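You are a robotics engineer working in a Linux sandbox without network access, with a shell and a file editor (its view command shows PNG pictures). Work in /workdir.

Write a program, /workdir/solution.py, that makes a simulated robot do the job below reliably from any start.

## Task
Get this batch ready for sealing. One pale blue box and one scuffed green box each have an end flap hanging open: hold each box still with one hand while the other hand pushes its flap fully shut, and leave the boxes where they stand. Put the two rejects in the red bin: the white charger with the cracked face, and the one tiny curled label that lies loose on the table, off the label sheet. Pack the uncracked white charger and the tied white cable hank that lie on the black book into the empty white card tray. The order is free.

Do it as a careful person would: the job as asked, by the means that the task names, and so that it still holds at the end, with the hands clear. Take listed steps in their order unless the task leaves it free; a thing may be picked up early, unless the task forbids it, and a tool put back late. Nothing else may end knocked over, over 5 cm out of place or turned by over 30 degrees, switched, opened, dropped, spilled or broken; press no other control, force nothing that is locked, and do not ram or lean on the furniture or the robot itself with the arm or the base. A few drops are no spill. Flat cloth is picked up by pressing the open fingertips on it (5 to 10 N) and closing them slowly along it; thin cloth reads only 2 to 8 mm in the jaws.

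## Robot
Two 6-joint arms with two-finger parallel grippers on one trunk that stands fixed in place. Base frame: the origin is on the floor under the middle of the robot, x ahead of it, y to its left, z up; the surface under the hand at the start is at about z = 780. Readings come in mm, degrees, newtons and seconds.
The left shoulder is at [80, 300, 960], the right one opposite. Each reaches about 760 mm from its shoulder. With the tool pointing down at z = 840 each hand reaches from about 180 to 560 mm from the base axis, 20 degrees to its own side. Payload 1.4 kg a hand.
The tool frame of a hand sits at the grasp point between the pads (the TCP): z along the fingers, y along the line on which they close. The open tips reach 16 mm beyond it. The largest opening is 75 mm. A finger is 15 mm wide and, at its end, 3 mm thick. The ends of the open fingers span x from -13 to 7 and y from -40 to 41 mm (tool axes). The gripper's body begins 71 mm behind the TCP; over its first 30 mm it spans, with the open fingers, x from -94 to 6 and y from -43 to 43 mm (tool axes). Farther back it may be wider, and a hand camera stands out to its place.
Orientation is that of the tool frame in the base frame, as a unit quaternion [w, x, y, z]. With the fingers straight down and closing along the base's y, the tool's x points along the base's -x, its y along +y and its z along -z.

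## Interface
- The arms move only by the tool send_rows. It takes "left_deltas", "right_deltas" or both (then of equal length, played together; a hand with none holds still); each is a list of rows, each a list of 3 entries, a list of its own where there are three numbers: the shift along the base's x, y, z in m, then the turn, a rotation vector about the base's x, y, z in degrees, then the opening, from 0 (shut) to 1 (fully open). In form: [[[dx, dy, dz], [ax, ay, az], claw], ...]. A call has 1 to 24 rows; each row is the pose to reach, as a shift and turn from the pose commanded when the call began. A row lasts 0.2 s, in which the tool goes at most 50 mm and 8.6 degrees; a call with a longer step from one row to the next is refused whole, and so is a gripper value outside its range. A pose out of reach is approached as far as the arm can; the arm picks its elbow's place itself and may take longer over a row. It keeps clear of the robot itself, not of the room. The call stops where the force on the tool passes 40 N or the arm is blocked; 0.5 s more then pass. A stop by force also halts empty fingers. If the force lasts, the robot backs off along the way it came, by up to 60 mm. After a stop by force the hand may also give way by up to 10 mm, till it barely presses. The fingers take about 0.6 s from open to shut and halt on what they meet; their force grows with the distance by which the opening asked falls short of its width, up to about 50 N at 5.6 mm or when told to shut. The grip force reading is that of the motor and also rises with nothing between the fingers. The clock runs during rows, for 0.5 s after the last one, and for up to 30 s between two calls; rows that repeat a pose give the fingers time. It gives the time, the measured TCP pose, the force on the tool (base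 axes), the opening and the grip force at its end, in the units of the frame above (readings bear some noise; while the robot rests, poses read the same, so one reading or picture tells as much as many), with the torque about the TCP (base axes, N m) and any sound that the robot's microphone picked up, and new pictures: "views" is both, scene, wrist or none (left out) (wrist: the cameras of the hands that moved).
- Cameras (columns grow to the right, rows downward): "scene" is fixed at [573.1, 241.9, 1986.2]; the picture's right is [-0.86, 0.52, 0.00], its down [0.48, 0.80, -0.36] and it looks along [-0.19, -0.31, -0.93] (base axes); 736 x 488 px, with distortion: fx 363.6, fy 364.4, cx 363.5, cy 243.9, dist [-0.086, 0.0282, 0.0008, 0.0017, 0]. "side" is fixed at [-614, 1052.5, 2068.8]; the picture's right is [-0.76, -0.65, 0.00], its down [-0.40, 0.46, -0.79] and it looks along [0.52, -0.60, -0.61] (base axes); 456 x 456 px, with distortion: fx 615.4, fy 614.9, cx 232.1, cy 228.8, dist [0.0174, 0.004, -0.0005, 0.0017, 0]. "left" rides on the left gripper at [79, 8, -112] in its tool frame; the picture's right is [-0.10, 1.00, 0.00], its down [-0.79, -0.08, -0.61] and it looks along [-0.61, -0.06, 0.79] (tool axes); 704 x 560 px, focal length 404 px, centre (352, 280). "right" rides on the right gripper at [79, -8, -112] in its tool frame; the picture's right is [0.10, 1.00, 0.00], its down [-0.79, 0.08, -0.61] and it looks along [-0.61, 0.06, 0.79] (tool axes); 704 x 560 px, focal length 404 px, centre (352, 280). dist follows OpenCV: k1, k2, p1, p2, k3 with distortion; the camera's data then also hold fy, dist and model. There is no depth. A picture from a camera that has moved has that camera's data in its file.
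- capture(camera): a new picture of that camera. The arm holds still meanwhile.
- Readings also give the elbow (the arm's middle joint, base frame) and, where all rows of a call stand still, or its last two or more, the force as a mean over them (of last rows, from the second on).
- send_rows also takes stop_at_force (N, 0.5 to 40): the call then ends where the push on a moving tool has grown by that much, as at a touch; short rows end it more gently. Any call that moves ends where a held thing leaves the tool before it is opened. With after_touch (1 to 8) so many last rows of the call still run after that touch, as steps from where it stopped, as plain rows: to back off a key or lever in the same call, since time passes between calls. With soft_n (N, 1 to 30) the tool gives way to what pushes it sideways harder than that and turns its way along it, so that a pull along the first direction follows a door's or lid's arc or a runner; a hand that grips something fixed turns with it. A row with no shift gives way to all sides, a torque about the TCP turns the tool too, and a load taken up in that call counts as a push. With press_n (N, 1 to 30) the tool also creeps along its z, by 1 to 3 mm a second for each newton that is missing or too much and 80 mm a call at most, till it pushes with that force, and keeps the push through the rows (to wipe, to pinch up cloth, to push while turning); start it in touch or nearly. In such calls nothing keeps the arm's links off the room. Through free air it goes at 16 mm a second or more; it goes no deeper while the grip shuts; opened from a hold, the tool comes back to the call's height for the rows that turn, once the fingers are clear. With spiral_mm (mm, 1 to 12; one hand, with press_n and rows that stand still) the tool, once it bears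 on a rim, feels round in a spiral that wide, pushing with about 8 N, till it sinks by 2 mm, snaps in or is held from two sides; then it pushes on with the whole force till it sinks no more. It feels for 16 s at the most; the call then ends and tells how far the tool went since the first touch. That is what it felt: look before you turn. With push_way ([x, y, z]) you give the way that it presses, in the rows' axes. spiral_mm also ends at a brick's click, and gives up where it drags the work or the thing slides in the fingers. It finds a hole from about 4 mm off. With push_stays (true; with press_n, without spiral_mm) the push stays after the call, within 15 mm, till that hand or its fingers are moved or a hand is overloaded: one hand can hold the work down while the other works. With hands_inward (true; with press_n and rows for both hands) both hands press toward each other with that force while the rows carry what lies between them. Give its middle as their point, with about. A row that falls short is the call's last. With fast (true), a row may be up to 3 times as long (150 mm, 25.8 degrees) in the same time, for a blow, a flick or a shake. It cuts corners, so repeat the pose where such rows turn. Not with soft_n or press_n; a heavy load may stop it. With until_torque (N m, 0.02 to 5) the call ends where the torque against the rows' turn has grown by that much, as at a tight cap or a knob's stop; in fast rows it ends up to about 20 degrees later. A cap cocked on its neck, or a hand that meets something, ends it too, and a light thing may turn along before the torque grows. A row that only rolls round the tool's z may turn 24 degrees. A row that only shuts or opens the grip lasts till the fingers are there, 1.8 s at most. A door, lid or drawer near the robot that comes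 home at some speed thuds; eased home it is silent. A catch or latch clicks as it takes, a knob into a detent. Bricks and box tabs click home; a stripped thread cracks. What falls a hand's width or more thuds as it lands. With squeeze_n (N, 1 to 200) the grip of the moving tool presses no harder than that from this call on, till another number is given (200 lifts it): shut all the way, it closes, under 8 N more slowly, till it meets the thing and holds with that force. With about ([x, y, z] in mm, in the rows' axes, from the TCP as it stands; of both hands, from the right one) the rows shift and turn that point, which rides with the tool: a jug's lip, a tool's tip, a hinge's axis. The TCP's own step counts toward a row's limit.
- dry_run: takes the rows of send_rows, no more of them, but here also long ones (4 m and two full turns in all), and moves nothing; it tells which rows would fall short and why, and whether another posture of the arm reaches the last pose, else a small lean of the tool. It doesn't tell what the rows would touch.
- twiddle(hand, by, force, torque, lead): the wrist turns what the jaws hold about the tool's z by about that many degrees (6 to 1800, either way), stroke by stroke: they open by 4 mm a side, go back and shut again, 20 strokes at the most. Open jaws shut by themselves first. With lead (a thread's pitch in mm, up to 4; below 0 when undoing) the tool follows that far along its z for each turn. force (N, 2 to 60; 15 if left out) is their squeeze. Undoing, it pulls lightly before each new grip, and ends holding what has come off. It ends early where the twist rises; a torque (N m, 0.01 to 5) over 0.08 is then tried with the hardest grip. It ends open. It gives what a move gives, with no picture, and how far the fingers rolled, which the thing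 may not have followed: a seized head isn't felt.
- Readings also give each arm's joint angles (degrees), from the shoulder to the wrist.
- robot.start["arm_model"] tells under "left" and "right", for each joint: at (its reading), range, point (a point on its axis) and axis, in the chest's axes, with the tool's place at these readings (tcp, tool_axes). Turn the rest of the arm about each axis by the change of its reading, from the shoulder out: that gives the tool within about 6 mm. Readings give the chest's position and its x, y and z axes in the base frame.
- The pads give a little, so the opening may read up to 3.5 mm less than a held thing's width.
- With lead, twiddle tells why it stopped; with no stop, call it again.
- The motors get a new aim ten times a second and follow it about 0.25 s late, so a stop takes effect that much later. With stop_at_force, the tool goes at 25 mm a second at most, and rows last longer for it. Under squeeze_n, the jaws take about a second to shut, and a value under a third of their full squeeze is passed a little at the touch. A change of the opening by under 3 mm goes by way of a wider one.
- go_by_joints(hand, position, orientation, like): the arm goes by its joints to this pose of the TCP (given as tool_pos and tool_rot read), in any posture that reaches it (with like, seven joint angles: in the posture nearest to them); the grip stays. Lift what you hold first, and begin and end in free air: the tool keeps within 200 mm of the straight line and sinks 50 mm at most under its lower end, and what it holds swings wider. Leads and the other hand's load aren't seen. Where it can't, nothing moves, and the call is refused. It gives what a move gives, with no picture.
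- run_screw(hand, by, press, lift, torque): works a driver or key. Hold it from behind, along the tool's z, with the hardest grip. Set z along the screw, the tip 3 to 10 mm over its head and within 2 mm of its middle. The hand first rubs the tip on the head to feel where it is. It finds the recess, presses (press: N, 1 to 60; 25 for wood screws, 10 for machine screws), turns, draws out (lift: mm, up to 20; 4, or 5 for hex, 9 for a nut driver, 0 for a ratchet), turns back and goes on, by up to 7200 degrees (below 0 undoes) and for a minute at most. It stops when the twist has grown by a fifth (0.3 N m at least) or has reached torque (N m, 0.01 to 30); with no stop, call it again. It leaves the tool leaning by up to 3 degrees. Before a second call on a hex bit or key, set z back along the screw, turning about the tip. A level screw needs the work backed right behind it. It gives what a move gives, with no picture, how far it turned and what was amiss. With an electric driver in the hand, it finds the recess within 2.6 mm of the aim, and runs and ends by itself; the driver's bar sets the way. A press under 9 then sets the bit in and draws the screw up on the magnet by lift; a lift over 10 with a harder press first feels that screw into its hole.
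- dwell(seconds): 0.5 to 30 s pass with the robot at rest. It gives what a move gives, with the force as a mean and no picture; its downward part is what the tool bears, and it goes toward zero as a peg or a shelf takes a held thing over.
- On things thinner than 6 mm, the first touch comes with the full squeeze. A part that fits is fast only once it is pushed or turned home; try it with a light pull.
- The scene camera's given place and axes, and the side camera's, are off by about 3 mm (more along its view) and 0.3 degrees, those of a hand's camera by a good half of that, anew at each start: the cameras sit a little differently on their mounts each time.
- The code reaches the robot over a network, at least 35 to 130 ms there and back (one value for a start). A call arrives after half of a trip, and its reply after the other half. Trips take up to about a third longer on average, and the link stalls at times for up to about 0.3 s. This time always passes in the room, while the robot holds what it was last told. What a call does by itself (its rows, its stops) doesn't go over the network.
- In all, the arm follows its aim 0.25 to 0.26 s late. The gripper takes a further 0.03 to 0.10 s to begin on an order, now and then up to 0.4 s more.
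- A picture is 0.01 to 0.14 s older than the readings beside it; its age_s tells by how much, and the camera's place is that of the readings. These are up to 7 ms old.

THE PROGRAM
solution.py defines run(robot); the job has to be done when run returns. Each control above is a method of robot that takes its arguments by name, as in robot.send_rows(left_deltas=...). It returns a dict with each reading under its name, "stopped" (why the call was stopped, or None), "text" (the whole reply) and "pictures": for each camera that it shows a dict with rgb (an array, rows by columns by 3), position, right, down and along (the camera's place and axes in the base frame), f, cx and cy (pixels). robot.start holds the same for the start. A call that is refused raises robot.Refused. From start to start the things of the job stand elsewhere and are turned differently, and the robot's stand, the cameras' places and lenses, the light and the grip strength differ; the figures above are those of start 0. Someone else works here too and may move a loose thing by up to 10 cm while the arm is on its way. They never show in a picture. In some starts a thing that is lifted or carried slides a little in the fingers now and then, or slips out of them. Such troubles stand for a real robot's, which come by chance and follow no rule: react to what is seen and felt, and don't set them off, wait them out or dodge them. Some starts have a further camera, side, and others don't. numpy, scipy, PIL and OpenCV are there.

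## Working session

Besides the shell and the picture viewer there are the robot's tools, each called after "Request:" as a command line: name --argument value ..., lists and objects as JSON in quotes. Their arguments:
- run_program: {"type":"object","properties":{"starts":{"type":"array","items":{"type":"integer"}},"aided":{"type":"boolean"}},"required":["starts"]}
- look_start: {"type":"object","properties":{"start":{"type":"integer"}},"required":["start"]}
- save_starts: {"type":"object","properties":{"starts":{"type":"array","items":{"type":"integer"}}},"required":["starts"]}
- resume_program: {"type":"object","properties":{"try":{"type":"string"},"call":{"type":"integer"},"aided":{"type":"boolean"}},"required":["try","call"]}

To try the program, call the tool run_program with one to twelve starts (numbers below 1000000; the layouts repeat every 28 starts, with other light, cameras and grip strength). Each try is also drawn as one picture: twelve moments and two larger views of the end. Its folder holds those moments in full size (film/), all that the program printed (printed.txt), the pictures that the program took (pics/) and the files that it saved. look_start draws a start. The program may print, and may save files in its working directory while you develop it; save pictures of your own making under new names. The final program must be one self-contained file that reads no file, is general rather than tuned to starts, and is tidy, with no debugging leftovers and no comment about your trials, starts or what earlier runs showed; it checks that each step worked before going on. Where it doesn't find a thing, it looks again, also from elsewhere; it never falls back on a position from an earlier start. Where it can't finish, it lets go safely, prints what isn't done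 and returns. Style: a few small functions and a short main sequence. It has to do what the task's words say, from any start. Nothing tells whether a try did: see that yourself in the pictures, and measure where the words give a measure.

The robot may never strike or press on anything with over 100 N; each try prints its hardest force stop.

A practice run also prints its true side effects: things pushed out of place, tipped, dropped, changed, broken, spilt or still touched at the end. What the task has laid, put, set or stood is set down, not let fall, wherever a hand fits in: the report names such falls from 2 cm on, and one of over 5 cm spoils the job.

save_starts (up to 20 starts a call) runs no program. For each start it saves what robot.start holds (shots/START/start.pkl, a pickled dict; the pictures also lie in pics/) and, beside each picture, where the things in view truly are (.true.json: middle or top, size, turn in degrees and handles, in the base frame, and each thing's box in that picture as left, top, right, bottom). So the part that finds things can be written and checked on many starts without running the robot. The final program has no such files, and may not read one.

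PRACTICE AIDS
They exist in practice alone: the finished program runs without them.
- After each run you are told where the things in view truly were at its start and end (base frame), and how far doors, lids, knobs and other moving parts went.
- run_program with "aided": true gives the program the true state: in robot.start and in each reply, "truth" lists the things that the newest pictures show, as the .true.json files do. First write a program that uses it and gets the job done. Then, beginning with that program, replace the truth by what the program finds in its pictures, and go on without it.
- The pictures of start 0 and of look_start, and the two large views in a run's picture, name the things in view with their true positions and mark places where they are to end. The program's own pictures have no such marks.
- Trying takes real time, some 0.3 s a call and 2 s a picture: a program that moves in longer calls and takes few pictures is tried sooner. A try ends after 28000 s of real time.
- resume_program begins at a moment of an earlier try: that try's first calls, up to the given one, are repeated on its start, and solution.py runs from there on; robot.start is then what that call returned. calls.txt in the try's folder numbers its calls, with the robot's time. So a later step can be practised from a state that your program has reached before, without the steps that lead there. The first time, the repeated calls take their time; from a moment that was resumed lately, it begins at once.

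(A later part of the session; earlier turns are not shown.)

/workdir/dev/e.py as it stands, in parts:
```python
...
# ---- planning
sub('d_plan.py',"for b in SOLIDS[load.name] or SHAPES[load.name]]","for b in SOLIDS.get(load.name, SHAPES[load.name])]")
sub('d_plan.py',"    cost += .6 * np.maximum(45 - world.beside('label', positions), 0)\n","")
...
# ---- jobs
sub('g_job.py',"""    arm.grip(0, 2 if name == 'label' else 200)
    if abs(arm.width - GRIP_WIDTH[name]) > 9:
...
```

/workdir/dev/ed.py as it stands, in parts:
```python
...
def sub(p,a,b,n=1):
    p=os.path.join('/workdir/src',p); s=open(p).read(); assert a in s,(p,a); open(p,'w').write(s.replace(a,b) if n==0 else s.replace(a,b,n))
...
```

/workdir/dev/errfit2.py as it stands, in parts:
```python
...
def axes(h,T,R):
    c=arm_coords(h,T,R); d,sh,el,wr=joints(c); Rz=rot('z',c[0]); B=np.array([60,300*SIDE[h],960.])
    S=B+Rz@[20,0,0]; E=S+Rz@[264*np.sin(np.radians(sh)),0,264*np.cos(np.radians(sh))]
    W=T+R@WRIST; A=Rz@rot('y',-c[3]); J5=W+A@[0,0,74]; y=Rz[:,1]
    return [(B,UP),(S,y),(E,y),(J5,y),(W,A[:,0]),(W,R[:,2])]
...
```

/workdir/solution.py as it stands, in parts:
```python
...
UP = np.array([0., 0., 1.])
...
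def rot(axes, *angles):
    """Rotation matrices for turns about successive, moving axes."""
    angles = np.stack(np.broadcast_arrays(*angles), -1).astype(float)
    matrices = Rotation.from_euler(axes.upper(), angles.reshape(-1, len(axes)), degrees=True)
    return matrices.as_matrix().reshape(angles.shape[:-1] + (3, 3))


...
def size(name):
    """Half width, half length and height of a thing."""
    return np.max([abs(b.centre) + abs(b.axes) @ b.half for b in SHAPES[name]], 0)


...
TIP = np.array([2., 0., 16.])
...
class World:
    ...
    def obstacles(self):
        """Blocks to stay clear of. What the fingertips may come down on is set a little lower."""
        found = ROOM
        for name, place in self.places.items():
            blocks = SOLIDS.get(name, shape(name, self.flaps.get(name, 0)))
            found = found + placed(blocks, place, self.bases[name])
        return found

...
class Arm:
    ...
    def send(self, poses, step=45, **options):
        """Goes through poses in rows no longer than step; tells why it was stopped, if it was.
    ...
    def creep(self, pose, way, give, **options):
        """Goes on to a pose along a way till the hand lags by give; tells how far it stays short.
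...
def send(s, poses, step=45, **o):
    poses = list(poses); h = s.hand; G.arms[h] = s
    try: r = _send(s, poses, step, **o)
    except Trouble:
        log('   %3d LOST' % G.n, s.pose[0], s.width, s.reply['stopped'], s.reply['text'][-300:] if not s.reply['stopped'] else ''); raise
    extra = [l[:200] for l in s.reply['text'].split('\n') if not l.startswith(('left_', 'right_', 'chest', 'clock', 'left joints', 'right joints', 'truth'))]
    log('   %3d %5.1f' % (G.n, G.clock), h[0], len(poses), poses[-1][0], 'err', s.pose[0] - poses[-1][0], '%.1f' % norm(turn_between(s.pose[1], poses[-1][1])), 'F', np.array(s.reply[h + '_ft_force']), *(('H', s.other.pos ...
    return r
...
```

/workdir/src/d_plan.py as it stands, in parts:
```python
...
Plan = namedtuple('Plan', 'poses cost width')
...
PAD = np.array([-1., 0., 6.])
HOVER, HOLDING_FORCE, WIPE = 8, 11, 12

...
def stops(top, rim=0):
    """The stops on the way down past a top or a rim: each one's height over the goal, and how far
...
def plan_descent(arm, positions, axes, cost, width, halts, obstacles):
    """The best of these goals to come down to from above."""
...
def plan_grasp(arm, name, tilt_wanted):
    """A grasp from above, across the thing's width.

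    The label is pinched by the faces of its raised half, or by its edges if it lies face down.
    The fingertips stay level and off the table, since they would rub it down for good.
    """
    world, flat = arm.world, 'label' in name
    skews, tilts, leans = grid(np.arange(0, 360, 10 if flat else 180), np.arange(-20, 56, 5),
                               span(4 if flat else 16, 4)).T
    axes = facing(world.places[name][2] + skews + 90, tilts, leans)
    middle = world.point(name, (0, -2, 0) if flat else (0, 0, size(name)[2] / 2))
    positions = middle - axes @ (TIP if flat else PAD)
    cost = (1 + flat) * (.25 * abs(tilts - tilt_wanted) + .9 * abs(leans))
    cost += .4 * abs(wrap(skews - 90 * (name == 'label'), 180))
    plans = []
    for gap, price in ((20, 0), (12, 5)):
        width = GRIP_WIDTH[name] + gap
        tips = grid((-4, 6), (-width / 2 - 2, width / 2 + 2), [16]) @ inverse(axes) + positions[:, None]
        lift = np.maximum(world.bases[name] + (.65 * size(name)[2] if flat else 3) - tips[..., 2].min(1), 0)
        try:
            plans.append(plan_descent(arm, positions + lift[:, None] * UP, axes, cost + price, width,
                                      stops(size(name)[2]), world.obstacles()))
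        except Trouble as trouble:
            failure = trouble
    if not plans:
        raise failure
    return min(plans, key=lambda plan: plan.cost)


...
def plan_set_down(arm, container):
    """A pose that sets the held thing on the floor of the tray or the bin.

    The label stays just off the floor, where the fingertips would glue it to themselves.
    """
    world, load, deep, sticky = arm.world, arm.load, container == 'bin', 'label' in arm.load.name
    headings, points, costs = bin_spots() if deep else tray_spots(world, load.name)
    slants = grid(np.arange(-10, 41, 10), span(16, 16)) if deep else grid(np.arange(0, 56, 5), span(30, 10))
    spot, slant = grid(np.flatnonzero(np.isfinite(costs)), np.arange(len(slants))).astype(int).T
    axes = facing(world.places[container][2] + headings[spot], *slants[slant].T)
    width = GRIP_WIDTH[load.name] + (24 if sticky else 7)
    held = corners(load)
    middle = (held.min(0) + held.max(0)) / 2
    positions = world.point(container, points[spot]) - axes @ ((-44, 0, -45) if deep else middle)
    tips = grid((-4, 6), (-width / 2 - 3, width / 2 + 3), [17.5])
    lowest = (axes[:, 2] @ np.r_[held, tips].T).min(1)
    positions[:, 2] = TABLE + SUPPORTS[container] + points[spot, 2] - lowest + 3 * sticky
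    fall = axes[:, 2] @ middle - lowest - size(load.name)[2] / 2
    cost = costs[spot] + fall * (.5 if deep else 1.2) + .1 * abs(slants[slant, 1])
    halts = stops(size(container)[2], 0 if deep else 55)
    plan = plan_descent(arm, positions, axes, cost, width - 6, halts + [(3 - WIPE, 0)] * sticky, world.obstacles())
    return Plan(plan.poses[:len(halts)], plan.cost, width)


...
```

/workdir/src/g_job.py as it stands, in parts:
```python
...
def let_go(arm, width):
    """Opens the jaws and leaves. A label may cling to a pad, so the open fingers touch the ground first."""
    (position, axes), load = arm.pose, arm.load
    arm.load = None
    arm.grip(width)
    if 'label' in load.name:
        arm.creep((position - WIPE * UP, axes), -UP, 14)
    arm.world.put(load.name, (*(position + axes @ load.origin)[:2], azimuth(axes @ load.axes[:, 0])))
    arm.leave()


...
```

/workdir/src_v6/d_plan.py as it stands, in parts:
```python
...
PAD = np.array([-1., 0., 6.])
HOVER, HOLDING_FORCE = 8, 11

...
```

```bash
cd /workdir/dev; python3 - <<'E'
from ed import *
sub('d_plan.py','HOVER, HOLDING_FORCE, WIPE = 8, 11, 12','HOVER, HOLDING_FORCE = 8, 11')
sub('d_plan.py','(.65 * size(name)[2] if flat else 3)','(.62 * size(name)[2] if flat else 3)')
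sub('d_plan.py','''    The label is pinched by the faces of its raised half, or by its edges if it lies face down.
    The fingertips stay level and off the table, since they would rub it down for good.
''','''    The label is pinched by the faces of its raised half, or by its edges if it lies face down. So as not
    to rub it down for good, the fingertips stay off the table and the one under that half arrives first.
''')
sub('d_plan.py','''    positions = middle - axes @ (TIP if flat else PAD)
''','''    positions = middle - axes @ (TIP if flat else PAD)
    if name == 'label':
        positions += 5.5 * axes[..., 1] * (axes[..., 1] @ rot('z', world.places[name][2])[:, 1:2])
''')
sub('d_plan.py','(24 if sticky else 7)','(20 if sticky else 7)')
sub('d_plan.py','''+ .1 * abs(slants[slant, 1])
    halts = stops(size(container)[2], 0 if deep else 55)
    plan = plan_descent(arm, positions, axes, cost, width - 6, halts + [(3 - WIPE, 0)] * sticky, world.obstacles())
    return Plan(plan.poses[:len(halts)], plan.cost, width)''','''+ (.1 + sticky) * abs(slants[slant, 1])
    halts = stops(size(container)[2], 0 if deep else 55)
    return plan_descent(arm, positions, axes, cost, width - 6, halts, world.obstacles())._replace(width=width)''')
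sub('g_job.py',"arm.creep((position - WIPE * UP, axes), -UP, 14)","arm.send([(position - 11 * UP, axes)], 4.5)")
E
sh mk.sh; echo "ONLY=['label']" >> ../solution.py
```

```text
(no output)
```

Request:
run_program --starts '[53,37,56,57,58,60,61,62]'

```text
start 53: the program ran to its end; ended at 179 s after 63 calls; force stops 0; side effects: none; picture: runs/051_start53/film.png
truly, at the start (base frame, mm): unsealed speaker box middle [570.0, -160.0, 811.0], turned -90.0 degrees; flap of the unsealed speaker box middle [479.0, -160.0, 801.0], turned to 51.4 degrees (shut 0.0, open 70.0); scuffed charger box middle [420.0, 10.0, 799.0], turned 0.0 degrees; flap of the scuffed charger box middle [420.0, -78.0, 802.0], turned to 47.6 degrees (shut 0.0, open 70.0); cracked wall charger middle [546.0, -324.0, 793.0], turned 117.0 degrees; reject bin top [389.0, -479.0, 784.0], turned -92.0 degrees; curled stray label middle [480.0, -300.0, 780.0], turned -90.0 degrees; wall charger middle [543.0, 375.0, 806.0], turned -18.0 degrees; card tray inside top [743.0, 132.0, 782.0], turned 74.0 degrees; tied cable hank middle [584.0, 268.0, 801.0], turned -93.0 degrees; curled stray label end middle [474.0, -300.0, 784.0], turned to -64.0 degrees (shut 0.0, open 90.0); tally book middle [550.0, 320.0, 786.0], turned 0.0 degrees; reject bin middle [389.0, -479.0, 842.0], turned -92.0 degrees; rear flap of the scuffed charger box middle [420.0, 84.0, 796.0], turned to 0.0 degrees (shut 0.0, open 70.0); flap of the sealed charger box marked b middle [698.0, -269.0, 799.0], turned to 0.0 degrees (shut 0.0, open 70.0); flap of the loosely sealed speaker box middle [707.0, -472.0, 874.0], turned to -0.0 degrees (shut 0.0, open 70.0)
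truly, at the end (base frame, mm): unsealed speaker box middle [570.0, -160.0, 811.0], turned -90.0 degrees; flap of the unsealed speaker box middle [479.0, -160.0, 801.0], turned to 51.4 degrees (shut 0.0, open 70.0); scuffed charger box middle [420.0, 10.0, 799.0], turned 0.0 degrees; flap of the scuffed charger box middle [420.0, -78.0, 802.0], turned to 47.6 degrees (shut 0.0, open 70.0); cracked wall charger middle [546.0, -324.0, 793.0], turned 117.0 degrees; reject bin top [389.0, -479.0, 784.0], turned -92.0 degrees; curled stray label middle [364.0, -466.0, 784.0], turned 178.0 degrees; wall charger middle [543.0, 375.0, 806.0], turned -18.0 degrees; card tray inside top [743.0, 132.0, 782.0], turned 74.0 degrees; tied cable hank middle [584.0, 268.0, 801.0], turned -93.0 degrees; reject bin middle [389.0, -479.0, 842.0], turned -92.0 degrees
truly, parts that move: flap of the unsealed speaker box turns from 0 (shut) to 70 (open) degrees: 51.4 at the start, 51.4 to 51.4 on the way, 51.4 at the end; flap of the scuffed charger box turns from 0 (shut) to 70 (open) degrees: 47.6 at the start, 47.6 to 47.6 on the way, 47.6 at the end; curled stray label end turns from 0 (shut) to 90 (open) degrees: -64 at the start, -90.8 to -64 on the way, -89.6 at the end; rear flap of the scuffed charger box turns from 0 (shut) to 70 (open) degrees: 0 at the start, 0 to 0 on the way, 0 at the end; flap of the sealed charger box marked b turns from 0 (shut) to 70 (open) degrees: 0 at the start, 0 to 0 on the way, 0 at the end; flap of the loosely sealed speaker box turns from 0 (shut) to 70 (open) degrees: -0 at the start, -0 to -0 on the way, -0 at the end; flap of the sealed speaker box marked e turns from 0 (shut) to 70 (open) degrees: 0 at the start, 0 to 0 on the way, 0 at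 the end; end of the label in the first column of the first  turns from 0 (shut) to 90 (open) degrees: -0 at the start, -0 to -0 on the way, -0 at the end

start 37: the program ran to its end; ended at 167 s after 65 calls; force stops 0; side effects: none; picture: runs/051_start37/film.png
truly, at the start (base frame, mm): unsealed speaker box middle [570.0, -160.0, 811.0], turned -90.0 degrees; flap of the unsealed speaker box middle [479.0, -160.0, 801.0], turned to 51.4 degrees (shut 0.0, open 70.0); scuffed charger box middle [420.0, 10.0, 799.0], turned 0.0 degrees; flap of the scuffed charger box middle [420.0, -78.0, 802.0], turned to 47.6 degrees (shut 0.0, open 70.0); cracked wall charger middle [547.0, -281.0, 793.0], turned 76.0 degrees; reject bin top [419.0, -446.0, 784.0], turned -177.0 degrees; curled stray label middle [480.0, -300.0, 780.0], turned -90.0 degrees; wall charger middle [511.0, 366.0, 806.0], turned 78.0 degrees; card tray inside top [588.0, 38.0, 782.0], turned 156.0 degrees; tied cable hank middle [524.0, 279.0, 801.0], turned 174.0 degrees; curled stray label end middle [474.0, -300.0, 784.0], turned to -64.0 degrees (shut 0.0, open 90.0); reject bin middle [419.0, -446.0, 842.0], turned -177.0 degrees; tally book middle [550.0, 320.0, 786.0], turned 0.0 degrees; rear flap of the scuffed charger box middle [420.0, 84.0, 796.0], turned to 0.0 degrees (shut 0.0, open 70.0); flap of the sealed charger box marked b middle [698.0, -269.0, 799.0], turned to 0.0 degrees (shut 0.0, open 70.0); seal end of the sealed speaker box marked f middle [711.0, -382.0, 903.0], turned to 90.0 degrees (shut 0.0, open 90.0)
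truly, at the end (base frame, mm): unsealed speaker box middle [570.0, -160.0, 811.0], turned -90.0 degrees; flap of the unsealed speaker box middle [479.0, -160.0, 801.0], turned to 51.4 degrees (shut 0.0, open 70.0); scuffed charger box middle [420.0, 10.0, 799.0], turned 0.0 degrees; flap of the scuffed charger box middle [420.0, -78.0, 802.0], turned to 47.6 degrees (shut 0.0, open 70.0); cracked wall charger middle [547.0, -281.0, 793.0], turned 76.0 degrees; reject bin top [419.0, -446.0, 784.0], turned -177.0 degrees; curled stray label middle [415.0, -470.0, 784.0], turned -144.0 degrees; wall charger middle [511.0, 366.0, 806.0], turned 78.0 degrees; card tray inside top [588.0, 38.0, 782.0], turned 156.0 degrees; tied cable hank middle [524.0, 279.0, 801.0], turned 174.0 degrees; reject bin middle [419.0, -446.0, 842.0], turned -177.0 degrees
truly, parts that move: flap of the unsealed speaker box turns from 0 (shut) to 70 (open) degrees: 51.4 at the start, 51.4 to 51.4 on the way, 51.4 at the end; flap of the scuffed charger box turns from 0 (shut) to 70 (open) degrees: 47.6 at the start, 47.6 to 47.6 on the way, 47.6 at the end; curled stray label end turns from 0 (shut) to 90 (open) degrees: -64 at the start, -76.5 to 87.1 on the way, 53.5 at the end; rear flap of the scuffed charger box turns from 0 (shut) to 70 (open) degrees: 0 at the start, 0 to 0 on the way, 0 at the end; flap of the sealed charger box marked b turns from 0 (shut) to 70 (open) degrees: 0 at the start, 0 to 0 on the way, 0 at the end; seal end of the sealed speaker box marked f turns from 0 (shut) to 90 (open) degrees: 90 at the start, 90 to 90 on the way, 90 at the end; flap of the loosely sealed speaker box turns from 0 (shut) to 70 (open) degrees: -0 at the start, -0 to -0 on the way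, -0 at the end; end of the label in the first column of the first  turns from 0 (shut) to 90 (open) degrees: -0 at the start, -0 to -0 on the way, -0 at the end

start 56: the program ran to its end; ended at 267 s after 88 calls; force stops 0; side effects: none; picture: runs/051_start56/film.png
truly, at the start (base frame, mm): unsealed speaker box middle [470.0, -110.0, 811.0], turned -90.0 degrees; flap of the unsealed speaker box middle [379.0, -110.0, 801.0], turned to 51.4 degrees (shut 0.0, open 70.0); scuffed charger box middle [320.0, 60.0, 799.0], turned 0.0 degrees; flap of the scuffed charger box middle [320.0, -28.0, 802.0], turned to 47.6 degrees (shut 0.0, open 70.0); cracked wall charger middle [515.0, -309.0, 793.0], turned 35.0 degrees; curled stray label middle [380.0, -250.0, 780.0], turned -90.0 degrees; wall charger middle [469.0, 406.0, 806.0], turned 160.0 degrees; card tray inside top [490.0, 137.0, 782.0], turned -175.0 degrees; tied cable hank middle [422.0, 338.0, 801.0], turned -87.0 degrees; curled stray label end middle [374.0, -250.0, 784.0], turned to -64.0 degrees (shut 0.0, open 90.0); tally book middle [450.0, 370.0, 786.0], turned 0.0 degrees; rear flap of the scuffed charger box middle [320.0, 134.0, 796.0], turned to 0.0 degrees (shut 0.0, open 70.0); flap of the sealed speaker box marked f middle [608.0, -331.0, 874.0], turned to -0.0 degrees (shut 0.0, open 70.0); card tray middle [490.0, 137.0, 793.0], turned -175.0 degrees; reject bin middle [381.0, -509.0, 842.0], turned 39.0 degrees; pocket speaker middle [476.0, -110.0, 805.0], turned -90.0 degrees
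truly, at the end (base frame, mm): unsealed speaker box middle [470.0, -110.0, 811.0], turned -90.0 degrees; flap of the unsealed speaker box middle [379.0, -110.0, 801.0], turned to 51.4 degrees (shut 0.0, open 70.0); scuffed charger box middle [320.0, 60.0, 799.0], turned 0.0 degrees; flap of the scuffed charger box middle [320.0, -28.0, 802.0], turned to 47.6 degrees (shut 0.0, open 70.0); cracked wall charger middle [515.0, -309.0, 793.0], turned 35.0 degrees; reject bin top [381.0, -509.0, 784.0], turned 39.0 degrees; curled stray label middle [380.0, -250.0, 780.0], turned -90.0 degrees; wall charger middle [469.0, 406.0, 806.0], turned 160.0 degrees; card tray inside top [490.0, 137.0, 782.0], turned -175.0 degrees; tied cable hank middle [422.0, 338.0, 801.0], turned -87.0 degrees; reject bin middle [381.0, -509.0, 842.0], turned 39.0 degrees; curled stray label end middle [374.0, -250.0, 784.0], turned to -64.0 degrees (shut 0.0, open 90.0); tally book middle [450.0, 370.0, 786.0], turned 0.0 degrees
truly, parts that move: flap of the unsealed speaker box turns from 0 (shut) to 70 (open) degrees: 51.4 at the start, 51.4 to 51.4 on the way, 51.4 at the end; flap of the scuffed charger box turns from 0 (shut) to 70 (open) degrees: 47.6 at the start, 47.6 to 47.6 on the way, 47.6 at the end; curled stray label end turns from 0 (shut) to 90 (open) degrees: -64 at the start, -64 to -64 on the way, -64 at the end; rear flap of the scuffed charger box turns from 0 (shut) to 70 (open) degrees: 0 at the start, 0 to 0 on the way, 0 at the end; flap of the sealed speaker box marked f turns from 0 (shut) to 70 (open) degrees: -0 at the start, -0 to -0 on the way, -0 at the end; flap of the sealed charger box marked c turns from 0 (shut) to 70 (open) degrees: 0 at the start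, 0 to 0 on the way, 0 at the end; flap of the sealed speaker box marked d turns from 0 (shut) to 70 (open) degrees: 0 at the start, 0 to 0 on the way, 0 at the end; seal end of the loosely sealed speaker box turns from 0 (shut) to 90 (open) degrees: 22 at the start, 22 to 22 on the way, 22 at the end
Not done: bin the label, since the label is no longer where it was.

start 57: the program ran to its end; ended at 442 s after 149 calls; force stops 0; side effects: none; picture: runs/051_start57/film.png
truly, at the start (base frame, mm): unsealed speaker box middle [570.0, -160.0, 811.0], turned -90.0 degrees; flap of the unsealed speaker box middle [479.0, -160.0, 801.0], turned to 51.4 degrees (shut 0.0, open 70.0); scuffed charger box middle [420.0, 10.0, 799.0], turned 0.0 degrees; flap of the scuffed charger box middle [420.0, -78.0, 802.0], turned to 47.6 degrees (shut 0.0, open 70.0); cracked wall charger middle [597.0, -421.0, 793.0], turned -81.0 degrees; reject bin top [548.0, -615.0, 784.0], turned 123.0 degrees; curled stray label middle [480.0, -300.0, 780.0], turned -90.0 degrees; wall charger middle [533.0, 371.0, 806.0], turned -149.0 degrees; card tray inside top [570.0, 138.0, 782.0], turned 3.0 degrees; tied cable hank middle [590.0, 284.0, 801.0], turned -67.0 degrees; curled stray label end middle [474.0, -300.0, 784.0], turned to -64.0 degrees (shut 0.0, open 90.0); tally book middle [550.0, 320.0, 786.0], turned 0.0 degrees; rear flap of the scuffed charger box middle [420.0, 84.0, 796.0], turned to 0.0 degrees (shut 0.0, open 70.0); card tray middle [570.0, 138.0, 793.0], turned 3.0 degrees; seal label middle [696.0, -269.0, 811.0], turned 97.0 degrees; flap of the sealed charger box marked b middle [698.0, -269.0, 799.0], turned to 0.0 degrees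 (shut 0.0, open 70.0)
truly, at the end (base frame, mm): unsealed speaker box middle [570.0, -160.0, 811.0], turned -90.0 degrees; flap of the unsealed speaker box middle [479.0, -160.0, 801.0], turned to 51.4 degrees (shut 0.0, open 70.0); scuffed charger box middle [420.0, 10.0, 799.0], turned 0.0 degrees; flap of the scuffed charger box middle [420.0, -78.0, 802.0], turned to 47.6 degrees (shut 0.0, open 70.0); cracked wall charger middle [586.0, -418.0, 793.0], turned -77.0 degrees; reject bin top [548.0, -615.0, 784.0], turned 123.0 degrees; curled stray label middle [582.0, -612.0, 790.0], turned -137.0 degrees; wall charger middle [533.0, 371.0, 806.0], turned -149.0 degrees; card tray inside top [570.0, 138.0, 782.0], turned 3.0 degrees; tied cable hank middle [590.0, 284.0, 801.0], turned -67.0 degrees
truly, parts that move: flap of the unsealed speaker box turns from 0 (shut) to 70 (open) degrees: 51.4 at the start, 51.4 to 51.4 on the way, 51.4 at the end; flap of the scuffed charger box turns from 0 (shut) to 70 (open) degrees: 47.6 at the start, 47.6 to 47.6 on the way, 47.6 at the end; curled stray label end turns from 0 (shut) to 90 (open) degrees: -64 at the start, -111.1 to 95.8 on the way, 85.6 at the end; rear flap of the scuffed charger box turns from 0 (shut) to 70 (open) degrees: 0 at the start, 0 to 0 on the way, 0 at the end; flap of the sealed charger box marked b turns from 0 (shut) to 70 (open) degrees: 0 at the start, 0 to 0 on the way, 0 at the end; flap of the loosely sealed speaker box turns from 0 (shut) to 70 (open) degrees: -0 at the start, -0 to -0 on the way, -0 at the end; end of the label in the first column of the first  turns from 0 (shut) to 90 (open) degrees: -0 at the start, -0 to -0 on the way, -0 at the end; end of the label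 in the first column of the second turns from 0 (shut) to 90 (open) degrees: 0 at the start, 0 to 0 on the way, 0 at the end

start 58: the program ran to its end; ended at 275 s after 86 calls; force stops 0; side effects: none; picture: runs/051_start58/film.png
truly, at the start (base frame, mm): unsealed speaker box middle [470.0, -60.0, 811.0], turned -90.0 degrees; flap of the unsealed speaker box middle [379.0, -60.0, 801.0], turned to 51.4 degrees (shut 0.0, open 70.0); scuffed charger box middle [320.0, 110.0, 799.0], turned 0.0 degrees; flap of the scuffed charger box middle [320.0, 22.0, 802.0], turned to 47.6 degrees (shut 0.0, open 70.0); cracked wall charger middle [490.0, -231.0, 793.0], turned -101.0 degrees; curled stray label middle [380.0, -200.0, 780.0], turned -90.0 degrees; wall charger middle [457.0, 489.0, 806.0], turned -39.0 degrees; card tray inside top [460.0, 121.0, 782.0], turned -8.0 degrees; tied cable hank middle [489.0, 401.0, 801.0], turned -79.0 degrees; curled stray label end middle [374.0, -200.0, 784.0], turned to -64.0 degrees (shut 0.0, open 90.0); tally book middle [450.0, 420.0, 786.0], turned 0.0 degrees; rear flap of the scuffed charger box middle [320.0, 184.0, 796.0], turned to 0.0 degrees (shut 0.0, open 70.0); pocket speaker middle [476.0, -60.0, 805.0], turned -90.0 degrees; reject bin middle [451.0, -412.0, 842.0], turned -94.0 degrees; card tray middle [460.0, 121.0, 793.0], turned -8.0 degrees; flap of the sealed charger box marked c middle [602.0, -171.0, 832.0], turned to 0.0 degrees (shut 0.0, open 70.0)
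truly, at the end (base frame, mm): unsealed speaker box middle [470.0, -60.0, 811.0], turned -90.0 degrees; flap of the unsealed speaker box middle [379.0, -60.0, 801.0], turned to 51.4 degrees (shut 0.0, open 70.0); scuffed charger box middle [320.0, 110.0, 799.0], turned 0.0 degrees; flap of the scuffed charger box middle [320.0, 22.0, 802.0], turned to 47.6 degrees (shut 0.0, open 70.0); cracked wall charger middle [490.0, -231.0, 793.0], turned -101.0 degrees; curled stray label middle [380.0, -200.0, 780.0], turned -90.0 degrees; wall charger middle [457.0, 489.0, 806.0], turned -39.0 degrees; card tray inside top [460.0, 121.0, 782.0], turned -8.0 degrees; tied cable hank middle [489.0, 401.0, 801.0], turned -79.0 degrees; reject bin middle [451.0, -412.0, 842.0], turned -94.0 degrees; tally book middle [450.0, 420.0, 786.0], turned 0.0 degrees
truly, parts that move: flap of the unsealed speaker box turns from 0 (shut) to 70 (open) degrees: 51.4 at the start, 51.4 to 51.4 on the way, 51.4 at the end; flap of the scuffed charger box turns from 0 (shut) to 70 (open) degrees: 47.6 at the start, 47.6 to 47.6 on the way, 47.6 at the end; curled stray label end turns from 0 (shut) to 90 (open) degrees: -64 at the start, -64 to -64 on the way, -64 at the end; rear flap of the scuffed charger box turns from 0 (shut) to 70 (open) degrees: 0 at the start, 0 to 0 on the way, 0 at the end; flap of the sealed charger box marked c turns from 0 (shut) to 70 (open) degrees: 0 at the start, 0 to 0 on the way, 0 at the end; flap of the sealed speaker box marked f turns from 0 (shut) to 70 (open) degrees: -0 at the start, -0 to -0 on the way, -0 at the end; end of the label in the first column of the first  turns from 0 (shut) to 90 (open) degrees: -0 at the start, -0 to -0 on the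 way, -0 at the end; end of the label in the first column of the second turns from 0 (shut) to 90 (open) degrees: 0 at the start, 0 to 0 on the way, 0 at the end
Not done: bin the label, since the label is no longer where it was.

start 60: the program ran to its end; ended at 183 s after 67 calls; force stops 0; side effects: none; picture: runs/051_start60/film.png
truly, at the start (base frame, mm): unsealed speaker box middle [570.0, -210.0, 811.0], turned -90.0 degrees; flap of the unsealed speaker box middle [479.0, -210.0, 801.0], turned to 51.4 degrees (shut 0.0, open 70.0); scuffed charger box middle [420.0, -40.0, 799.0], turned 0.0 degrees; flap of the scuffed charger box middle [420.0, -128.0, 802.0], turned to 47.6 degrees (shut 0.0, open 70.0); cracked wall charger middle [532.0, -370.0, 793.0], turned -15.0 degrees; reject bin top [502.0, -577.0, 784.0], turned 144.0 degrees; curled stray label middle [480.0, -350.0, 780.0], turned -90.0 degrees; wall charger middle [596.0, 219.0, 806.0], turned -74.0 degrees; card tray inside top [578.0, 36.0, 782.0], turned -159.0 degrees; tied cable hank middle [515.0, 207.0, 801.0], turned -169.0 degrees; curled stray label end middle [474.0, -350.0, 784.0], turned to -64.0 degrees (shut 0.0, open 90.0); tally book middle [550.0, 270.0, 786.0], turned 0.0 degrees; pocket speaker middle [576.0, -210.0, 805.0], turned -90.0 degrees; rear flap of the scuffed charger box middle [420.0, 34.0, 796.0], turned to 0.0 degrees (shut 0.0, open 70.0); reject bin middle [502.0, -577.0, 842.0], turned 144.0 degrees; flap of the sealed charger box marked c middle [702.0, -321.0, 832.0], turned to 0.0 degrees (shut 0.0, open 70.0)
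truly, at the end (base frame, mm): unsealed speaker box middle [570.0, -210.0, 811.0], turned -90.0 degrees; flap of the unsealed speaker box middle [479.0, -210.0, 801.0], turned to 51.4 degrees (shut 0.0, open 70.0); scuffed charger box middle [420.0, -40.0, 799.0], turned 0.0 degrees; flap of the scuffed charger box middle [420.0, -128.0, 802.0], turned to 47.6 degrees (shut 0.0, open 70.0); cracked wall charger middle [596.0, -436.0, 793.0], turned -14.0 degrees; reject bin top [502.0, -577.0, 784.0], turned 144.0 degrees; curled stray label middle [524.0, -523.0, 784.0], turned 56.0 degrees; wall charger middle [596.0, 219.0, 806.0], turned -74.0 degrees; card tray inside top [578.0, 36.0, 782.0], turned -159.0 degrees; tied cable hank middle [515.0, 207.0, 801.0], turned -169.0 degrees; reject bin middle [502.0, -577.0, 842.0], turned 144.0 degrees
truly, parts that move: flap of the unsealed speaker box turns from 0 (shut) to 70 (open) degrees: 51.4 at the start, 51.4 to 51.4 on the way, 51.4 at the end; flap of the scuffed charger box turns from 0 (shut) to 70 (open) degrees: 47.6 at the start, 47.6 to 47.6 on the way, 47.6 at the end; curled stray label end turns from 0 (shut) to 90 (open) degrees: -64 at the start, -116.4 to -64 on the way, -116 at the end; rear flap of the scuffed charger box turns from 0 (shut) to 70 (open) degrees: 0 at the start, 0 to 0 on the way, 0 at the end; flap of the sealed charger box marked c turns from 0 (shut) to 70 (open) degrees: 0 at the start, 0 to 0 on the way, 0 at the end; flap of the sealed charger box marked b turns from 0 (shut) to 70 (open) degrees: 0 at the start, 0 to 0 on the way, 0 at the end; flap of the sealed speaker box marked f turns from 0 (shut) to 70 (open) degrees: -0 at the start, -0 to -0 on the way, -0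 at the end; end of the label in the first column of the second turns from 0 (shut) to 90 (open) degrees: 0 at the start, 0 to 0 on the way, 0 at the end

start 61: the program ran to its end; ended at 242 s after 92 calls; force stops 0; side effects: none; picture: runs/051_start61/film.png
truly, at the start (base frame, mm): unsealed speaker box middle [520.0, -110.0, 811.0], turned -90.0 degrees; flap of the unsealed speaker box middle [429.0, -110.0, 801.0], turned to 51.4 degrees (shut 0.0, open 70.0); scuffed charger box middle [370.0, 60.0, 799.0], turned 0.0 degrees; flap of the scuffed charger box middle [370.0, -28.0, 802.0], turned to 47.6 degrees (shut 0.0, open 70.0); cracked wall charger middle [524.0, -244.0, 793.0], turned 50.0 degrees; reject bin top [397.0, -531.0, 784.0], turned -96.0 degrees; curled stray label middle [430.0, -250.0, 780.0], turned -90.0 degrees; wall charger middle [500.0, 425.0, 806.0], turned -44.0 degrees; card tray inside top [531.0, 113.0, 782.0], turned 9.0 degrees; tied cable hank middle [490.0, 289.0, 801.0], turned -73.0 degrees; tally book middle [500.0, 370.0, 786.0], turned 0.0 degrees; rear flap of the scuffed charger box middle [370.0, 134.0, 796.0], turned to 0.0 degrees (shut 0.0, open 70.0); reject bin middle [397.0, -531.0, 842.0], turned -96.0 degrees; pocket speaker middle [526.0, -110.0, 805.0], turned -90.0 degrees; card tray middle [531.0, 113.0, 793.0], turned 9.0 degrees; flap of the sealed speaker box marked f middle [658.0, -331.0, 874.0], turned to -0.0 degrees (shut 0.0, open 70.0)
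truly, at the end (base frame, mm): unsealed speaker box middle [520.0, -110.0, 811.0], turned -90.0 degrees; flap of the unsealed speaker box middle [429.0, -110.0, 801.0], turned to 51.4 degrees (shut 0.0, open 70.0); scuffed charger box middle [370.0, 60.0, 799.0], turned 0.0 degrees; flap of the scuffed charger box middle [370.0, -28.0, 802.0], turned to 47.6 degrees (shut 0.0, open 70.0); cracked wall charger middle [524.0, -244.0, 793.0], turned 50.0 degrees; reject bin top [397.0, -531.0, 784.0], turned -96.0 degrees; curled stray label middle [374.0, -525.0, 784.0], turned -177.0 degrees; wall charger middle [500.0, 425.0, 806.0], turned -44.0 degrees; card tray inside top [531.0, 113.0, 782.0], turned 9.0 degrees; tied cable hank middle [490.0, 289.0, 801.0], turned -73.0 degrees; curled stray label end middle [374.0, -521.0, 788.0], turned to -90.1 degrees (shut 0.0, open 90.0); reject bin middle [397.0, -531.0, 842.0], turned -96.0 degrees
truly, parts that move: flap of the unsealed speaker box turns from 0 (shut) to 70 (open) degrees: 51.4 at the start, 51.4 to 51.4 on the way, 51.4 at the end; flap of the scuffed charger box turns from 0 (shut) to 70 (open) degrees: 47.6 at the start, 47.6 to 47.6 on the way, 47.6 at the end; rear flap of the scuffed charger box turns from 0 (shut) to 70 (open) degrees: 0 at the start, 0 to 0 on the way, 0 at the end; flap of the sealed speaker box marked f turns from 0 (shut) to 70 (open) degrees: -0 at the start, -0 to -0 on the way, -0 at the end; flap of the sealed charger box marked c turns from 0 (shut) to 70 (open) degrees: 0 at the start, 0 to 0 on the way, 0 at the end; flap of the loosely sealed speaker box turns from 0 (shut) to 70 (open) degrees: -0 at the start, -0 to -0 on the way, -0 at the end; end of the label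 in the first column of the first  turns from 0 (shut) to 90 (open) degrees: -0 at the start, -0 to -0 on the way, -0 at the end; end of the label in the first column of the second turns from 0 (shut) to 90 (open) degrees: 0 at the start, 0 to 0 on the way, 0 at the end

start 62: the program ran to its end; ended at 267 s after 120 calls; force stops 0; side effects: none; picture: runs/051_start62/film.png
truly, at the start (base frame, mm): unsealed speaker box middle [520.0, -210.0, 811.0], turned -90.0 degrees; flap of the unsealed speaker box middle [429.0, -210.0, 801.0], turned to 51.4 degrees (shut 0.0, open 70.0); scuffed charger box middle [370.0, -40.0, 799.0], turned 0.0 degrees; flap of the scuffed charger box middle [370.0, -128.0, 802.0], turned to 47.6 degrees (shut 0.0, open 70.0); cracked wall charger middle [566.0, -425.0, 793.0], turned 71.0 degrees; reject bin top [493.0, -651.0, 784.0], turned 144.0 degrees; curled stray label middle [430.0, -350.0, 780.0], turned -90.0 degrees; wall charger middle [506.0, 311.0, 806.0], turned -82.0 degrees; card tray inside top [540.0, -40.0, 782.0], turned -112.0 degrees; tied cable hank middle [508.0, 219.0, 801.0], turned -169.0 degrees; tally book middle [500.0, 270.0, 786.0], turned 0.0 degrees; pocket speaker middle [526.0, -210.0, 805.0], turned -90.0 degrees; flap of the sealed charger box marked c middle [652.0, -321.0, 832.0], turned to 0.0 degrees (shut 0.0, open 70.0); flap of the sealed charger box marked b middle [648.0, -319.0, 799.0], turned to 0.0 degrees (shut 0.0, open 70.0); flap of the sealed speaker box marked f middle [658.0, -431.0, 874.0], turned to -0.0 degrees (shut 0.0, open 70.0); seal end of the sealed speaker box marked f middle [661.0, -432.0, 903.0], turned to 90.0 degrees (shut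 0.0, open 90.0)
truly, at the end (base frame, mm): unsealed speaker box middle [520.0, -210.0, 811.0], turned -90.0 degrees; flap of the unsealed speaker box middle [429.0, -210.0, 801.0], turned to 51.4 degrees (shut 0.0, open 70.0); scuffed charger box middle [370.0, -40.0, 799.0], turned 0.0 degrees; flap of the scuffed charger box middle [370.0, -128.0, 802.0], turned to 47.6 degrees (shut 0.0, open 70.0); cracked wall charger middle [566.0, -425.0, 793.0], turned 71.0 degrees; reject bin top [493.0, -651.0, 784.0], turned 144.0 degrees; curled stray label middle [525.0, -659.0, 784.0], turned -119.0 degrees; wall charger middle [506.0, 311.0, 806.0], turned -82.0 degrees; card tray inside top [540.0, -40.0, 782.0], turned -112.0 degrees; tied cable hank middle [508.0, 219.0, 801.0], turned -169.0 degrees; reject bin middle [493.0, -651.0, 842.0], turned 144.0 degrees
truly, parts that move: flap of the unsealed speaker box turns from 0 (shut) to 70 (open) degrees: 51.4 at the start, 51.4 to 51.4 on the way, 51.4 at the end; flap of the scuffed charger box turns from 0 (shut) to 70 (open) degrees: 47.6 at the start, 47.6 to 47.6 on the way, 47.6 at the end; flap of the sealed charger box marked c turns from 0 (shut) to 70 (open) degrees: 0 at the start, 0 to 0 on the way, 0 at the end; flap of the sealed charger box marked b turns from 0 (shut) to 70 (open) degrees: 0 at the start, 0 to 0 on the way, 0 at the end; flap of the sealed speaker box marked f turns from 0 (shut) to 70 (open) degrees: -0 at the start, -0 to -0 on the way, -0 at the end; seal end of the sealed speaker box marked f turns from 0 (shut) to 90 (open) degrees: 90 at the start, 90 to 90 on the way, 90 at the end; end of the label in the third column of the first  turns from 0 (shut) to 90 (open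) degrees: -0 at the start, -0 to -0 on the way, -0 at the end; end of the label in the third column of the second turns from 0 (shut) to 90 (open) degrees: 0 at the start, 0 to 0 on the way, 0 at the end
Not done: bin the label, since the label face down does not show in the bin.
```

```bash
cd /workdir; for s in 56 58; do echo "== $s"; sed -n '/> search right label/,$p' runs/051_start$s/log.txt | grep -vE "^ +[0-9]+ +[0-9.]+ r" | head -24 | cut -c1-130; done; cd dev; python3 sm.py 051
```

```text
== 56
> search right label label face down @31
  look 36 right True 0.94/62 jump [ 2.6 -0.9  2.4] 0.2
  best 36 label [ 377.2 -250.2  -88. ] 0.86 d  4.4s
  best 36 label face down [ 380.8 -249.8   -0.9] 0.75 d  4.7s
> pick_up right label bin @36
  plan_grasp right label [ 380.6 -248.1  801. ] head 92 tilt -0 lean 0 w 32 cost 4 slack 31 0.5s
  look 38 right True 1.00/18 jump [0.6 0.6 1.1] 0.2
  best 38 label [ 378.  -250.5  -89.6] 0.79 d [ 0.7 -0.4 -1.6] 3.6s
  look 40 right True 1.00/9 jump [-1.2  0.4  1.4] 0.2
  best 40 label [ 375.7 -251.9  -86.4] 0.41 d [-2.2 -1.3  3.2] 5.7s
!! pick_up right label bin the label is no longer where it was
> pick_up right label bin @42
  plan_grasp right label [ 381.4 -248.5  801. ] head 90 tilt -0 lean 0 w 32 cost 2 slack 31 0.5s
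  look 44 right True 1.00/18 jump [-0.3  0.6  0.1] 0.1
  best 44 label [ 376.8 -250.9  -89.6] 0.78 d [-1.1 -0.4  0. ] 3.5s
  look 47 right True 0.75/8 jump [0.5 0.2 0.3] 0.1
  best 47 label [ 376.3 -251.2  -97.7] 0.34 d [-0.5 -0.3 -8.1] 6.2s
!! pick_up right label bin the label is no longer where it was
> pick_up right label bin @48
  plan_grasp right label [ 380.3 -248.9  801. ] head 90 tilt -0 lean 0 w 32 cost 2 slack 32 0.4s
  look 50 right True 1.00/18 jump [-0.   0.   0.1] 0.0
  best 50 label [ 377.3 -250.9  -89.6] 0.79 d [0.5 0.  0. ] 4.0s
  look 53 right True 1.00/8 jump [0.1 0.1 0.5] 0.1
  best 53 label [ 376.1 -251.7  -88.9] 0.42 d [-1.2 -0.8  0.8] 6.4s
== 58
> search right label label face down @26
  look 31 right True 0.90/94 jump [1.3 0.7 2.1] 0.2
  best 31 label [ 382.5 -201.1  -89.6] 0.87 d  5.9s
  best 31 label face down [ 501.6 -138.8 -169.7] 0.52 d  5.3s
> pick_up right label bin @31
  plan_grasp right label [ 386. -199.  801.] head 90 tilt -0 lean 0 w 32 cost 4 slack 25 0.5s
  look 33 right True 1.00/21 jump [0.6 0.2 1.1] 0.2
  best 33 label [ 383.  -201.3  -89.6] 0.68 d [ 0.5 -0.2  0. ] 4.8s
  best 33 label [ 383.  -201.2  -89.6] 0.68 d [ 0.4 -0.1  0.1] 0.9s
  look 35 right True 1.00/10 jump [ 0.1 -0.1  0.4] 0.1
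  best 35 label [ 383.3 -200.6  -90.8] 0.31 d [ 0.4  0.6 -1.2] 6.0s
!! pick_up right label bin the label is no longer where it was
> pick_up right label bin @37
  plan_grasp right label [ 386.4 -199.2  801. ] head 90 tilt -0 lean 0 w 32 cost 2 slack 25 0.4s
  look 39 right True 1.00/18 jump [0.1 0.2 0.2] 0.1
  best 39 label [ 382.6 -201.   -90. ] 0.68 d [-0.4  0.2 -0.4] 4.9s
  best 39 label [ 382.6 -201.   -89.9] 0.68 d [-0.4  0.2 -0.4] 0.8s
  look 42 right True 0.91/11 jump [-0.9  0.4  1. ] 0.2
  best 42 label [ 382.6 -201.   -89.9] 0.33 d [0. 0. 0.] 5.9s
!! pick_up right label bin the label is no longer where it was
> pick_up right label bin @44
  plan_grasp right label [ 386.1 -199.   801. ] head 90 tilt -0 lean 0 w 32 cost 2 slack 25 0.4s
  look 46 right True 1.00/18 jump [0.1 0.3 0.3] 0.1
  best 46 label [ 382.4 -201.4  -89.5] 0.65 d [-0.2 -0.4  0.4] 4.4s
== 051_start37 END calls 65 clock 166.6 cpu 54
   lower -1 0
== 051_start53 END calls 63 clock 178.8 cpu 62
   lower -3 0
== 051_start56 END calls 88 clock 267.1 cpu 131
  @39 !! pick_up right label bin the label is no longer where it was
   lower 
== 051_start57 END calls 149 clock 441.7 cpu 217
   lower -2 1 -2 0
== 051_start58 END calls 86 clock 274.5 cpu 143
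  @34 !! pick_up right label bin the label is no longer where it was
   lower 
== 051_start60 END calls 67 clock 182.7 cpu 63
   lower 2 -1
== 051_start61 END calls 92 clock 241.6 cpu 101
  @37 !! pick_up right label bin the label is no longer where it was
   lower 1 -1
== 051_start62 END calls 120 clock 267.3 cpu 122
   lower -2 -2
```

```bash
cd /workdir/dev; cat crop.py | head -30; python3 crop.py 378 -250 051_start56:36,38,40,47 @382,-201 051_start58:31,33,35,42 @480,-300 051_start53:34,36,38; cat ../src/b_vis.py | sed -n '1,175p'
```

```text
"""python3 crop.py x y run:n,n,... : crops around a table point"""
import sys
from ds import *
P=np.array([float(sys.argv[1]),float(sys.argv[2]),782.]); ims=[]; R=float(os.environ.get('R',30))
for a in sys.argv[3:]:
    if '@' in a: P=np.array([*map(float,a[1:].split(',')),782.]); continue
    run,ns=a.split(':'); ns=list(map(int,ns.split(',')))
    for l,get in looks(run):
        if l['n'] in ns:
            p,W=get(); u=p.project(P); r=int(R/p.pixel_size(P))
            im=cv2.getRectSubPix(p.rgb[...,::-1].copy(),(2*r,2*r),tuple(map(float,u))); im=(255*(cv2.resize(im,(200,200),interpolation=cv2.INTER_CUBIC)/255)**.7).astype(np.uint8)
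            cv2.putText(im,run[2:3]+run[9:]+':%d'%l['n'],(3,15),0,.5,(0,255,255),1); ims.append(im)
ims+=[0*ims[0]]*(-len(ims)%6); cv2.imwrite('/workdir/m.png',np.vstack([np.hstack(ims[i:i+6]) for i in range(0,len(ims),6)]))
# ---------------------------------------------------------------- pictures

class Picture:
    """A picture as (brightness, blueness, redness) with its camera's pose and lens."""

    def __init__(self, data):
        self.position = np.array(data['position'], float)
        self.axes = np.array([data[k] for k in ('right', 'down', 'along')], float).T
        self.focal = np.array([data['f'], data.get('fy', data['f'])])
        self.centre = np.array([data['cx'], data['cy']])
        self.dist = data.get('dist', np.zeros(5))
        red, green, blue = np.log(data['rgb'].astype(np.float32) + 10).transpose(2, 0, 1)
        tones = np.dstack([(red + green + blue) / 3, blue - (red + green) / 2, red - green])
        self.tones = cv2.GaussianBlur(tones, (0, 0), .6)

    def project(self, points):
        seen = (points - self.position) @ self.axes
        depth = np.maximum(seen[..., 2], 1e-3)
        x, y = np.clip(seen[..., 0] / depth, -2, 2), np.clip(seen[..., 1] / depth, -2, 2)
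        k1, k2, p1, p2, k3 = self.dist
        r = x * x + y * y
        gain = 1 + r * (k1 + r * (k2 + r * k3)) + 2 * (p1 * y + p2 * x)
        return self.centre + self.focal * np.stack([x * gain + p2 * r, y * gain + p1 * r], -1)

    def sample(self, pixels):
        """Tones at these pixels; nan where the picture shows nothing."""
        flat = pixels.reshape(-1, 2).astype(np.float32) - .5
        sheet = np.resize(flat, (len(flat) // 2048 + 1, 2048, 2))
        tones = cv2.remap(self.tones, sheet, None, cv2.INTER_LINEAR, borderValue=(np.nan,) * 3)
        return tones.reshape(-1, 3)[:len(flat)].reshape(pixels.shape[:-1] + (3,))

    def at(self, points):
        return self.sample(self.project(points))

    def blank(self, points, margin):
        """Blanks out the part of the picture that these points cover."""
        hull = cv2.convexHull(self.project(points).astype(np.int32))
        mask = cv2.fillConvexPoly(np.zeros(self.tones.shape[:2], np.uint8), hull, 1)
        self.tones[cv2.polylines(mask, [hull], True, 1, 2 * margin) > 0] = np.nan

    def pixel_size(self, point):
        return norm(point - self.position) / self.focal[0]


def table_tone(pictures):
    """The tone that bare table has in these pictures of one camera."""
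    points = grid(np.arange(300, 900, 8), span(450, 8), [TABLE])
    tones = np.concatenate([picture.at(points) for picture in pictures])
    tones = tones[np.isfinite(tones[:, 0])]
    return np.median(tones[tones[:, 1] < np.percentile(tones[:, 1], 60)], 0)


def match(tones, colour):
    return np.exp(-(((tones - colour[..., 1, :]) / colour[..., 2, :]) ** 2).sum(-1))


def probes(blocks, gap):
    """Points just inside and outside the blocks' free edges, normals as long as the rounding, colour."""
    found = []
    for b in blocks:
        middle, piece, one, two = edges(b, np.sqrt(blocks[0].half[:2].max()) * 2)
        keep = abs(piece @ b.axes[2]) < .99 * norm(piece)
        for other in blocks:
            if not np.allclose(other.axes, b.axes):
                keep &= distance(middle @ b.axes.T + b.centre, other) > other.half[0] / 20
        inner = middle - (one + two) * np.minimum(gap, b.half)
        outer = middle + (one + two) * gap
        turned = np.stack([inner, outer, one * b.rounding, two * b.rounding], 1) @ b.axes.T
        turned[:, :2] += b.centre
        found.append(np.concatenate([turned, np.tile(b.colour, (len(middle), 1, 1))], 1)[keep])
    return np.concatenate(found)


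def likeness(picture, pairs, places, base):
    """How well, up to 1, the outline of a thing shows at each of these places."""
    (inner, outer, one, two), colour = pairs[:, :4].transpose(1, 0, 2), pairs[:, 4:]
    axes = rot('z', places[:, 2])
    origin = np.c_[places[:, :2], np.broadcast_to(base, len(places))][:, None]
    sight = (picture.position - origin) @ axes - (inner + outer) / 2
    a, b = ((sight * normal).sum(-1, keepdims=True) for normal in (one, two))
    outline, rounded = (a * b < 0)[..., 0], (abs(b) * one + abs(a) * two) / np.hypot(a, b) - one - two
    within, without = (picture.at((p + rounded) @ inverse(axes) + origin) for p in (inner, outer))
    shows = np.tanh(2.5 * ((within - without) * colour[:, 0]).sum(-1)) * (.4 + .6 * match(within, colour))
    return (np.nan_to_num(shows, nan=.15) * outline).sum(1) / outline.sum(1)


def label_likeness(picture, halves, gap, places, base):
    """How well, up to 1, the picture fits the look of the folded label at each of these places."""
    points, axes = grid(span(11, gap), span(14, gap), [2]), rot('z', places[:, 2])
    origin = np.c_[places[:, :2], np.broadcast_to(base, len(places))][:, None]
    eye, look = (picture.position - origin) @ axes, 0
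    for half, sense in zip(halves, (1, -1)):
        start, ray = (eye - half.centre) @ half.axes, (points - eye) @ half.axes
        hit = start - ray * start[..., 2:] / ray[..., 2:]
        inset = np.minimum(half.half[0] - abs(hit[..., 0]), half.half[1] - sense * hit[..., 1])
        cover = np.clip(np.minimum(inset, half.half[1] + sense * hit[..., 1]) / gap + .5, 0, 1)
        face = np.sign(start[..., 2])
        frame = (face > 0) * np.exp(-(inset - 1.5) ** 2 / gap) / np.sqrt(max(gap, 1))
        look = look + cover * (face * half.axes[2, 2] * (1 - 1.3 * frame) - look)
    pale = picture.at(points @ inverse(axes) + origin) @ (1, 1, -1)
    shown = np.isfinite(pale).all(1)
    look, pale = (values - values.mean(1, keepdims=True) for values in (look, np.nan_to_num(pale)))
    return shown * (look * pale).sum(1) / norm(look) / np.hypot(norm(pale), .04 * np.sqrt(len(points)))


def climb(score, seeds, steps, rounds=3):
    """Moves each seed to its best neighbour a few times; gives seeds and scores, best first."""
    moves = grid(*[(0, -1, 1)] * len(steps)) * steps
    for _ in range(rounds):
        tried = seeds[:, None] + moves
        scores = score(tried.reshape(-1, len(steps))).reshape(len(seeds), -1)
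        seeds = tried[np.arange(len(seeds)), scores.argmax(1)]
    order = np.argsort(-scores.max(1))
    return seeds[order], scores.max(1)[order]


def around(place, reach, swing=180):
    """An area: the lowest and the highest x, y and yaw."""
    return np.r_[place, 0][:3] + np.outer((-1, 1), (reach, reach, swing))


def inside(area, places):
    return ((area[0] <= places) & (places <= area[1])).all(-1)


def ticks(area, *steps):
    """Evenly spaced values along each of an area's axes."""
    return [(low + high) / 2 + span((high - low) / 2, step) for low, high, step in zip(*area, steps)]


def spots(picture, name, area, base, step):
    """The likeliest middles of a thing in an area: where its colour stands out."""
    xs, ys = ticks(area, step, step)
    points = grid(xs, ys, [0])
    points[:, 2] = base(points) + size(name)[2] / 2
    colour, tones = np.array(SHAPES[name][0].colour), picture.at(points)
    tone = np.tanh(3 * tones @ colour[0] * match(tones, colour)).reshape(len(xs), len(ys))
    shown = np.isfinite(tone)

    def blurred(width):
        weight = gaussian_filter(shown.astype(float), width / step)
        return gaussian_filter(np.nan_to_num(tone), width / step) / np.maximum(weight, .05)

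    width = np.sqrt(size(name)[:2].prod())
    return points[np.argsort((blurred(1.5 * width) - blurred(.5 * width)).ravel()), :2]


def locate(picture, name, area, base, flap_angle, allowed):
    """The best place for a thing in an area, and its likeness there."""
    blocks, radius = shape(name, flap_angle), norm(size(name)[:2])
    finest = picture.pixel_size(np.r_[area.mean(0)[:2], TABLE])
    gap = max(np.sqrt(size(name)[:2].min()) * .9, finest)

    def scorer(gap):
        fit = (partial(label_likeness, picture, blocks, gap) if 'label' in name
               else partial(likeness, picture, probes(blocks, gap)))
        return lambda places: np.where(inside(area, places), fit(places, base(places)), -1)

    middles = spots(picture, name, area, base, gap)
    middles = middles[allowed(middles)][:3000 if name == 'hank' else 400 if 'label' in name else 600]
    yaws = ticks(area, gap, gap, np.degrees(1.5 * gap / radius))[2]
    yaws = yaws[(yaws < yaws[0] + 180) | (name in ONE_WAY)]
    places = np.c_[np.repeat(middles, len(yaws), 0), np.tile(yaws, len(middles))]
    if not len(places):
        return area.mean(0), 0
    scores = np.concatenate(list(map(scorer(gap), np.array_split(places, len(places) // 2000 + 1))))
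    seeds = places[np.argsort(-scores)[:300]]
    for count, part in ((100, .6), (30, .35), (8, .2), (1, .1)):
        steps = np.array([1, 1, np.degrees(1 / radius)]) * gap * part * .7
        seeds, scores = climb(scorer(max(gap * part, finest)), seeds, steps)
        distinct = np.sort(np.unique((seeds / (gap, gap, 30)).round(), axis=0, return_index=True)[1])
        seeds, scores = seeds[distinct[:count]], scores[distinct[:count]]
    return seeds[0], scores[0]
```

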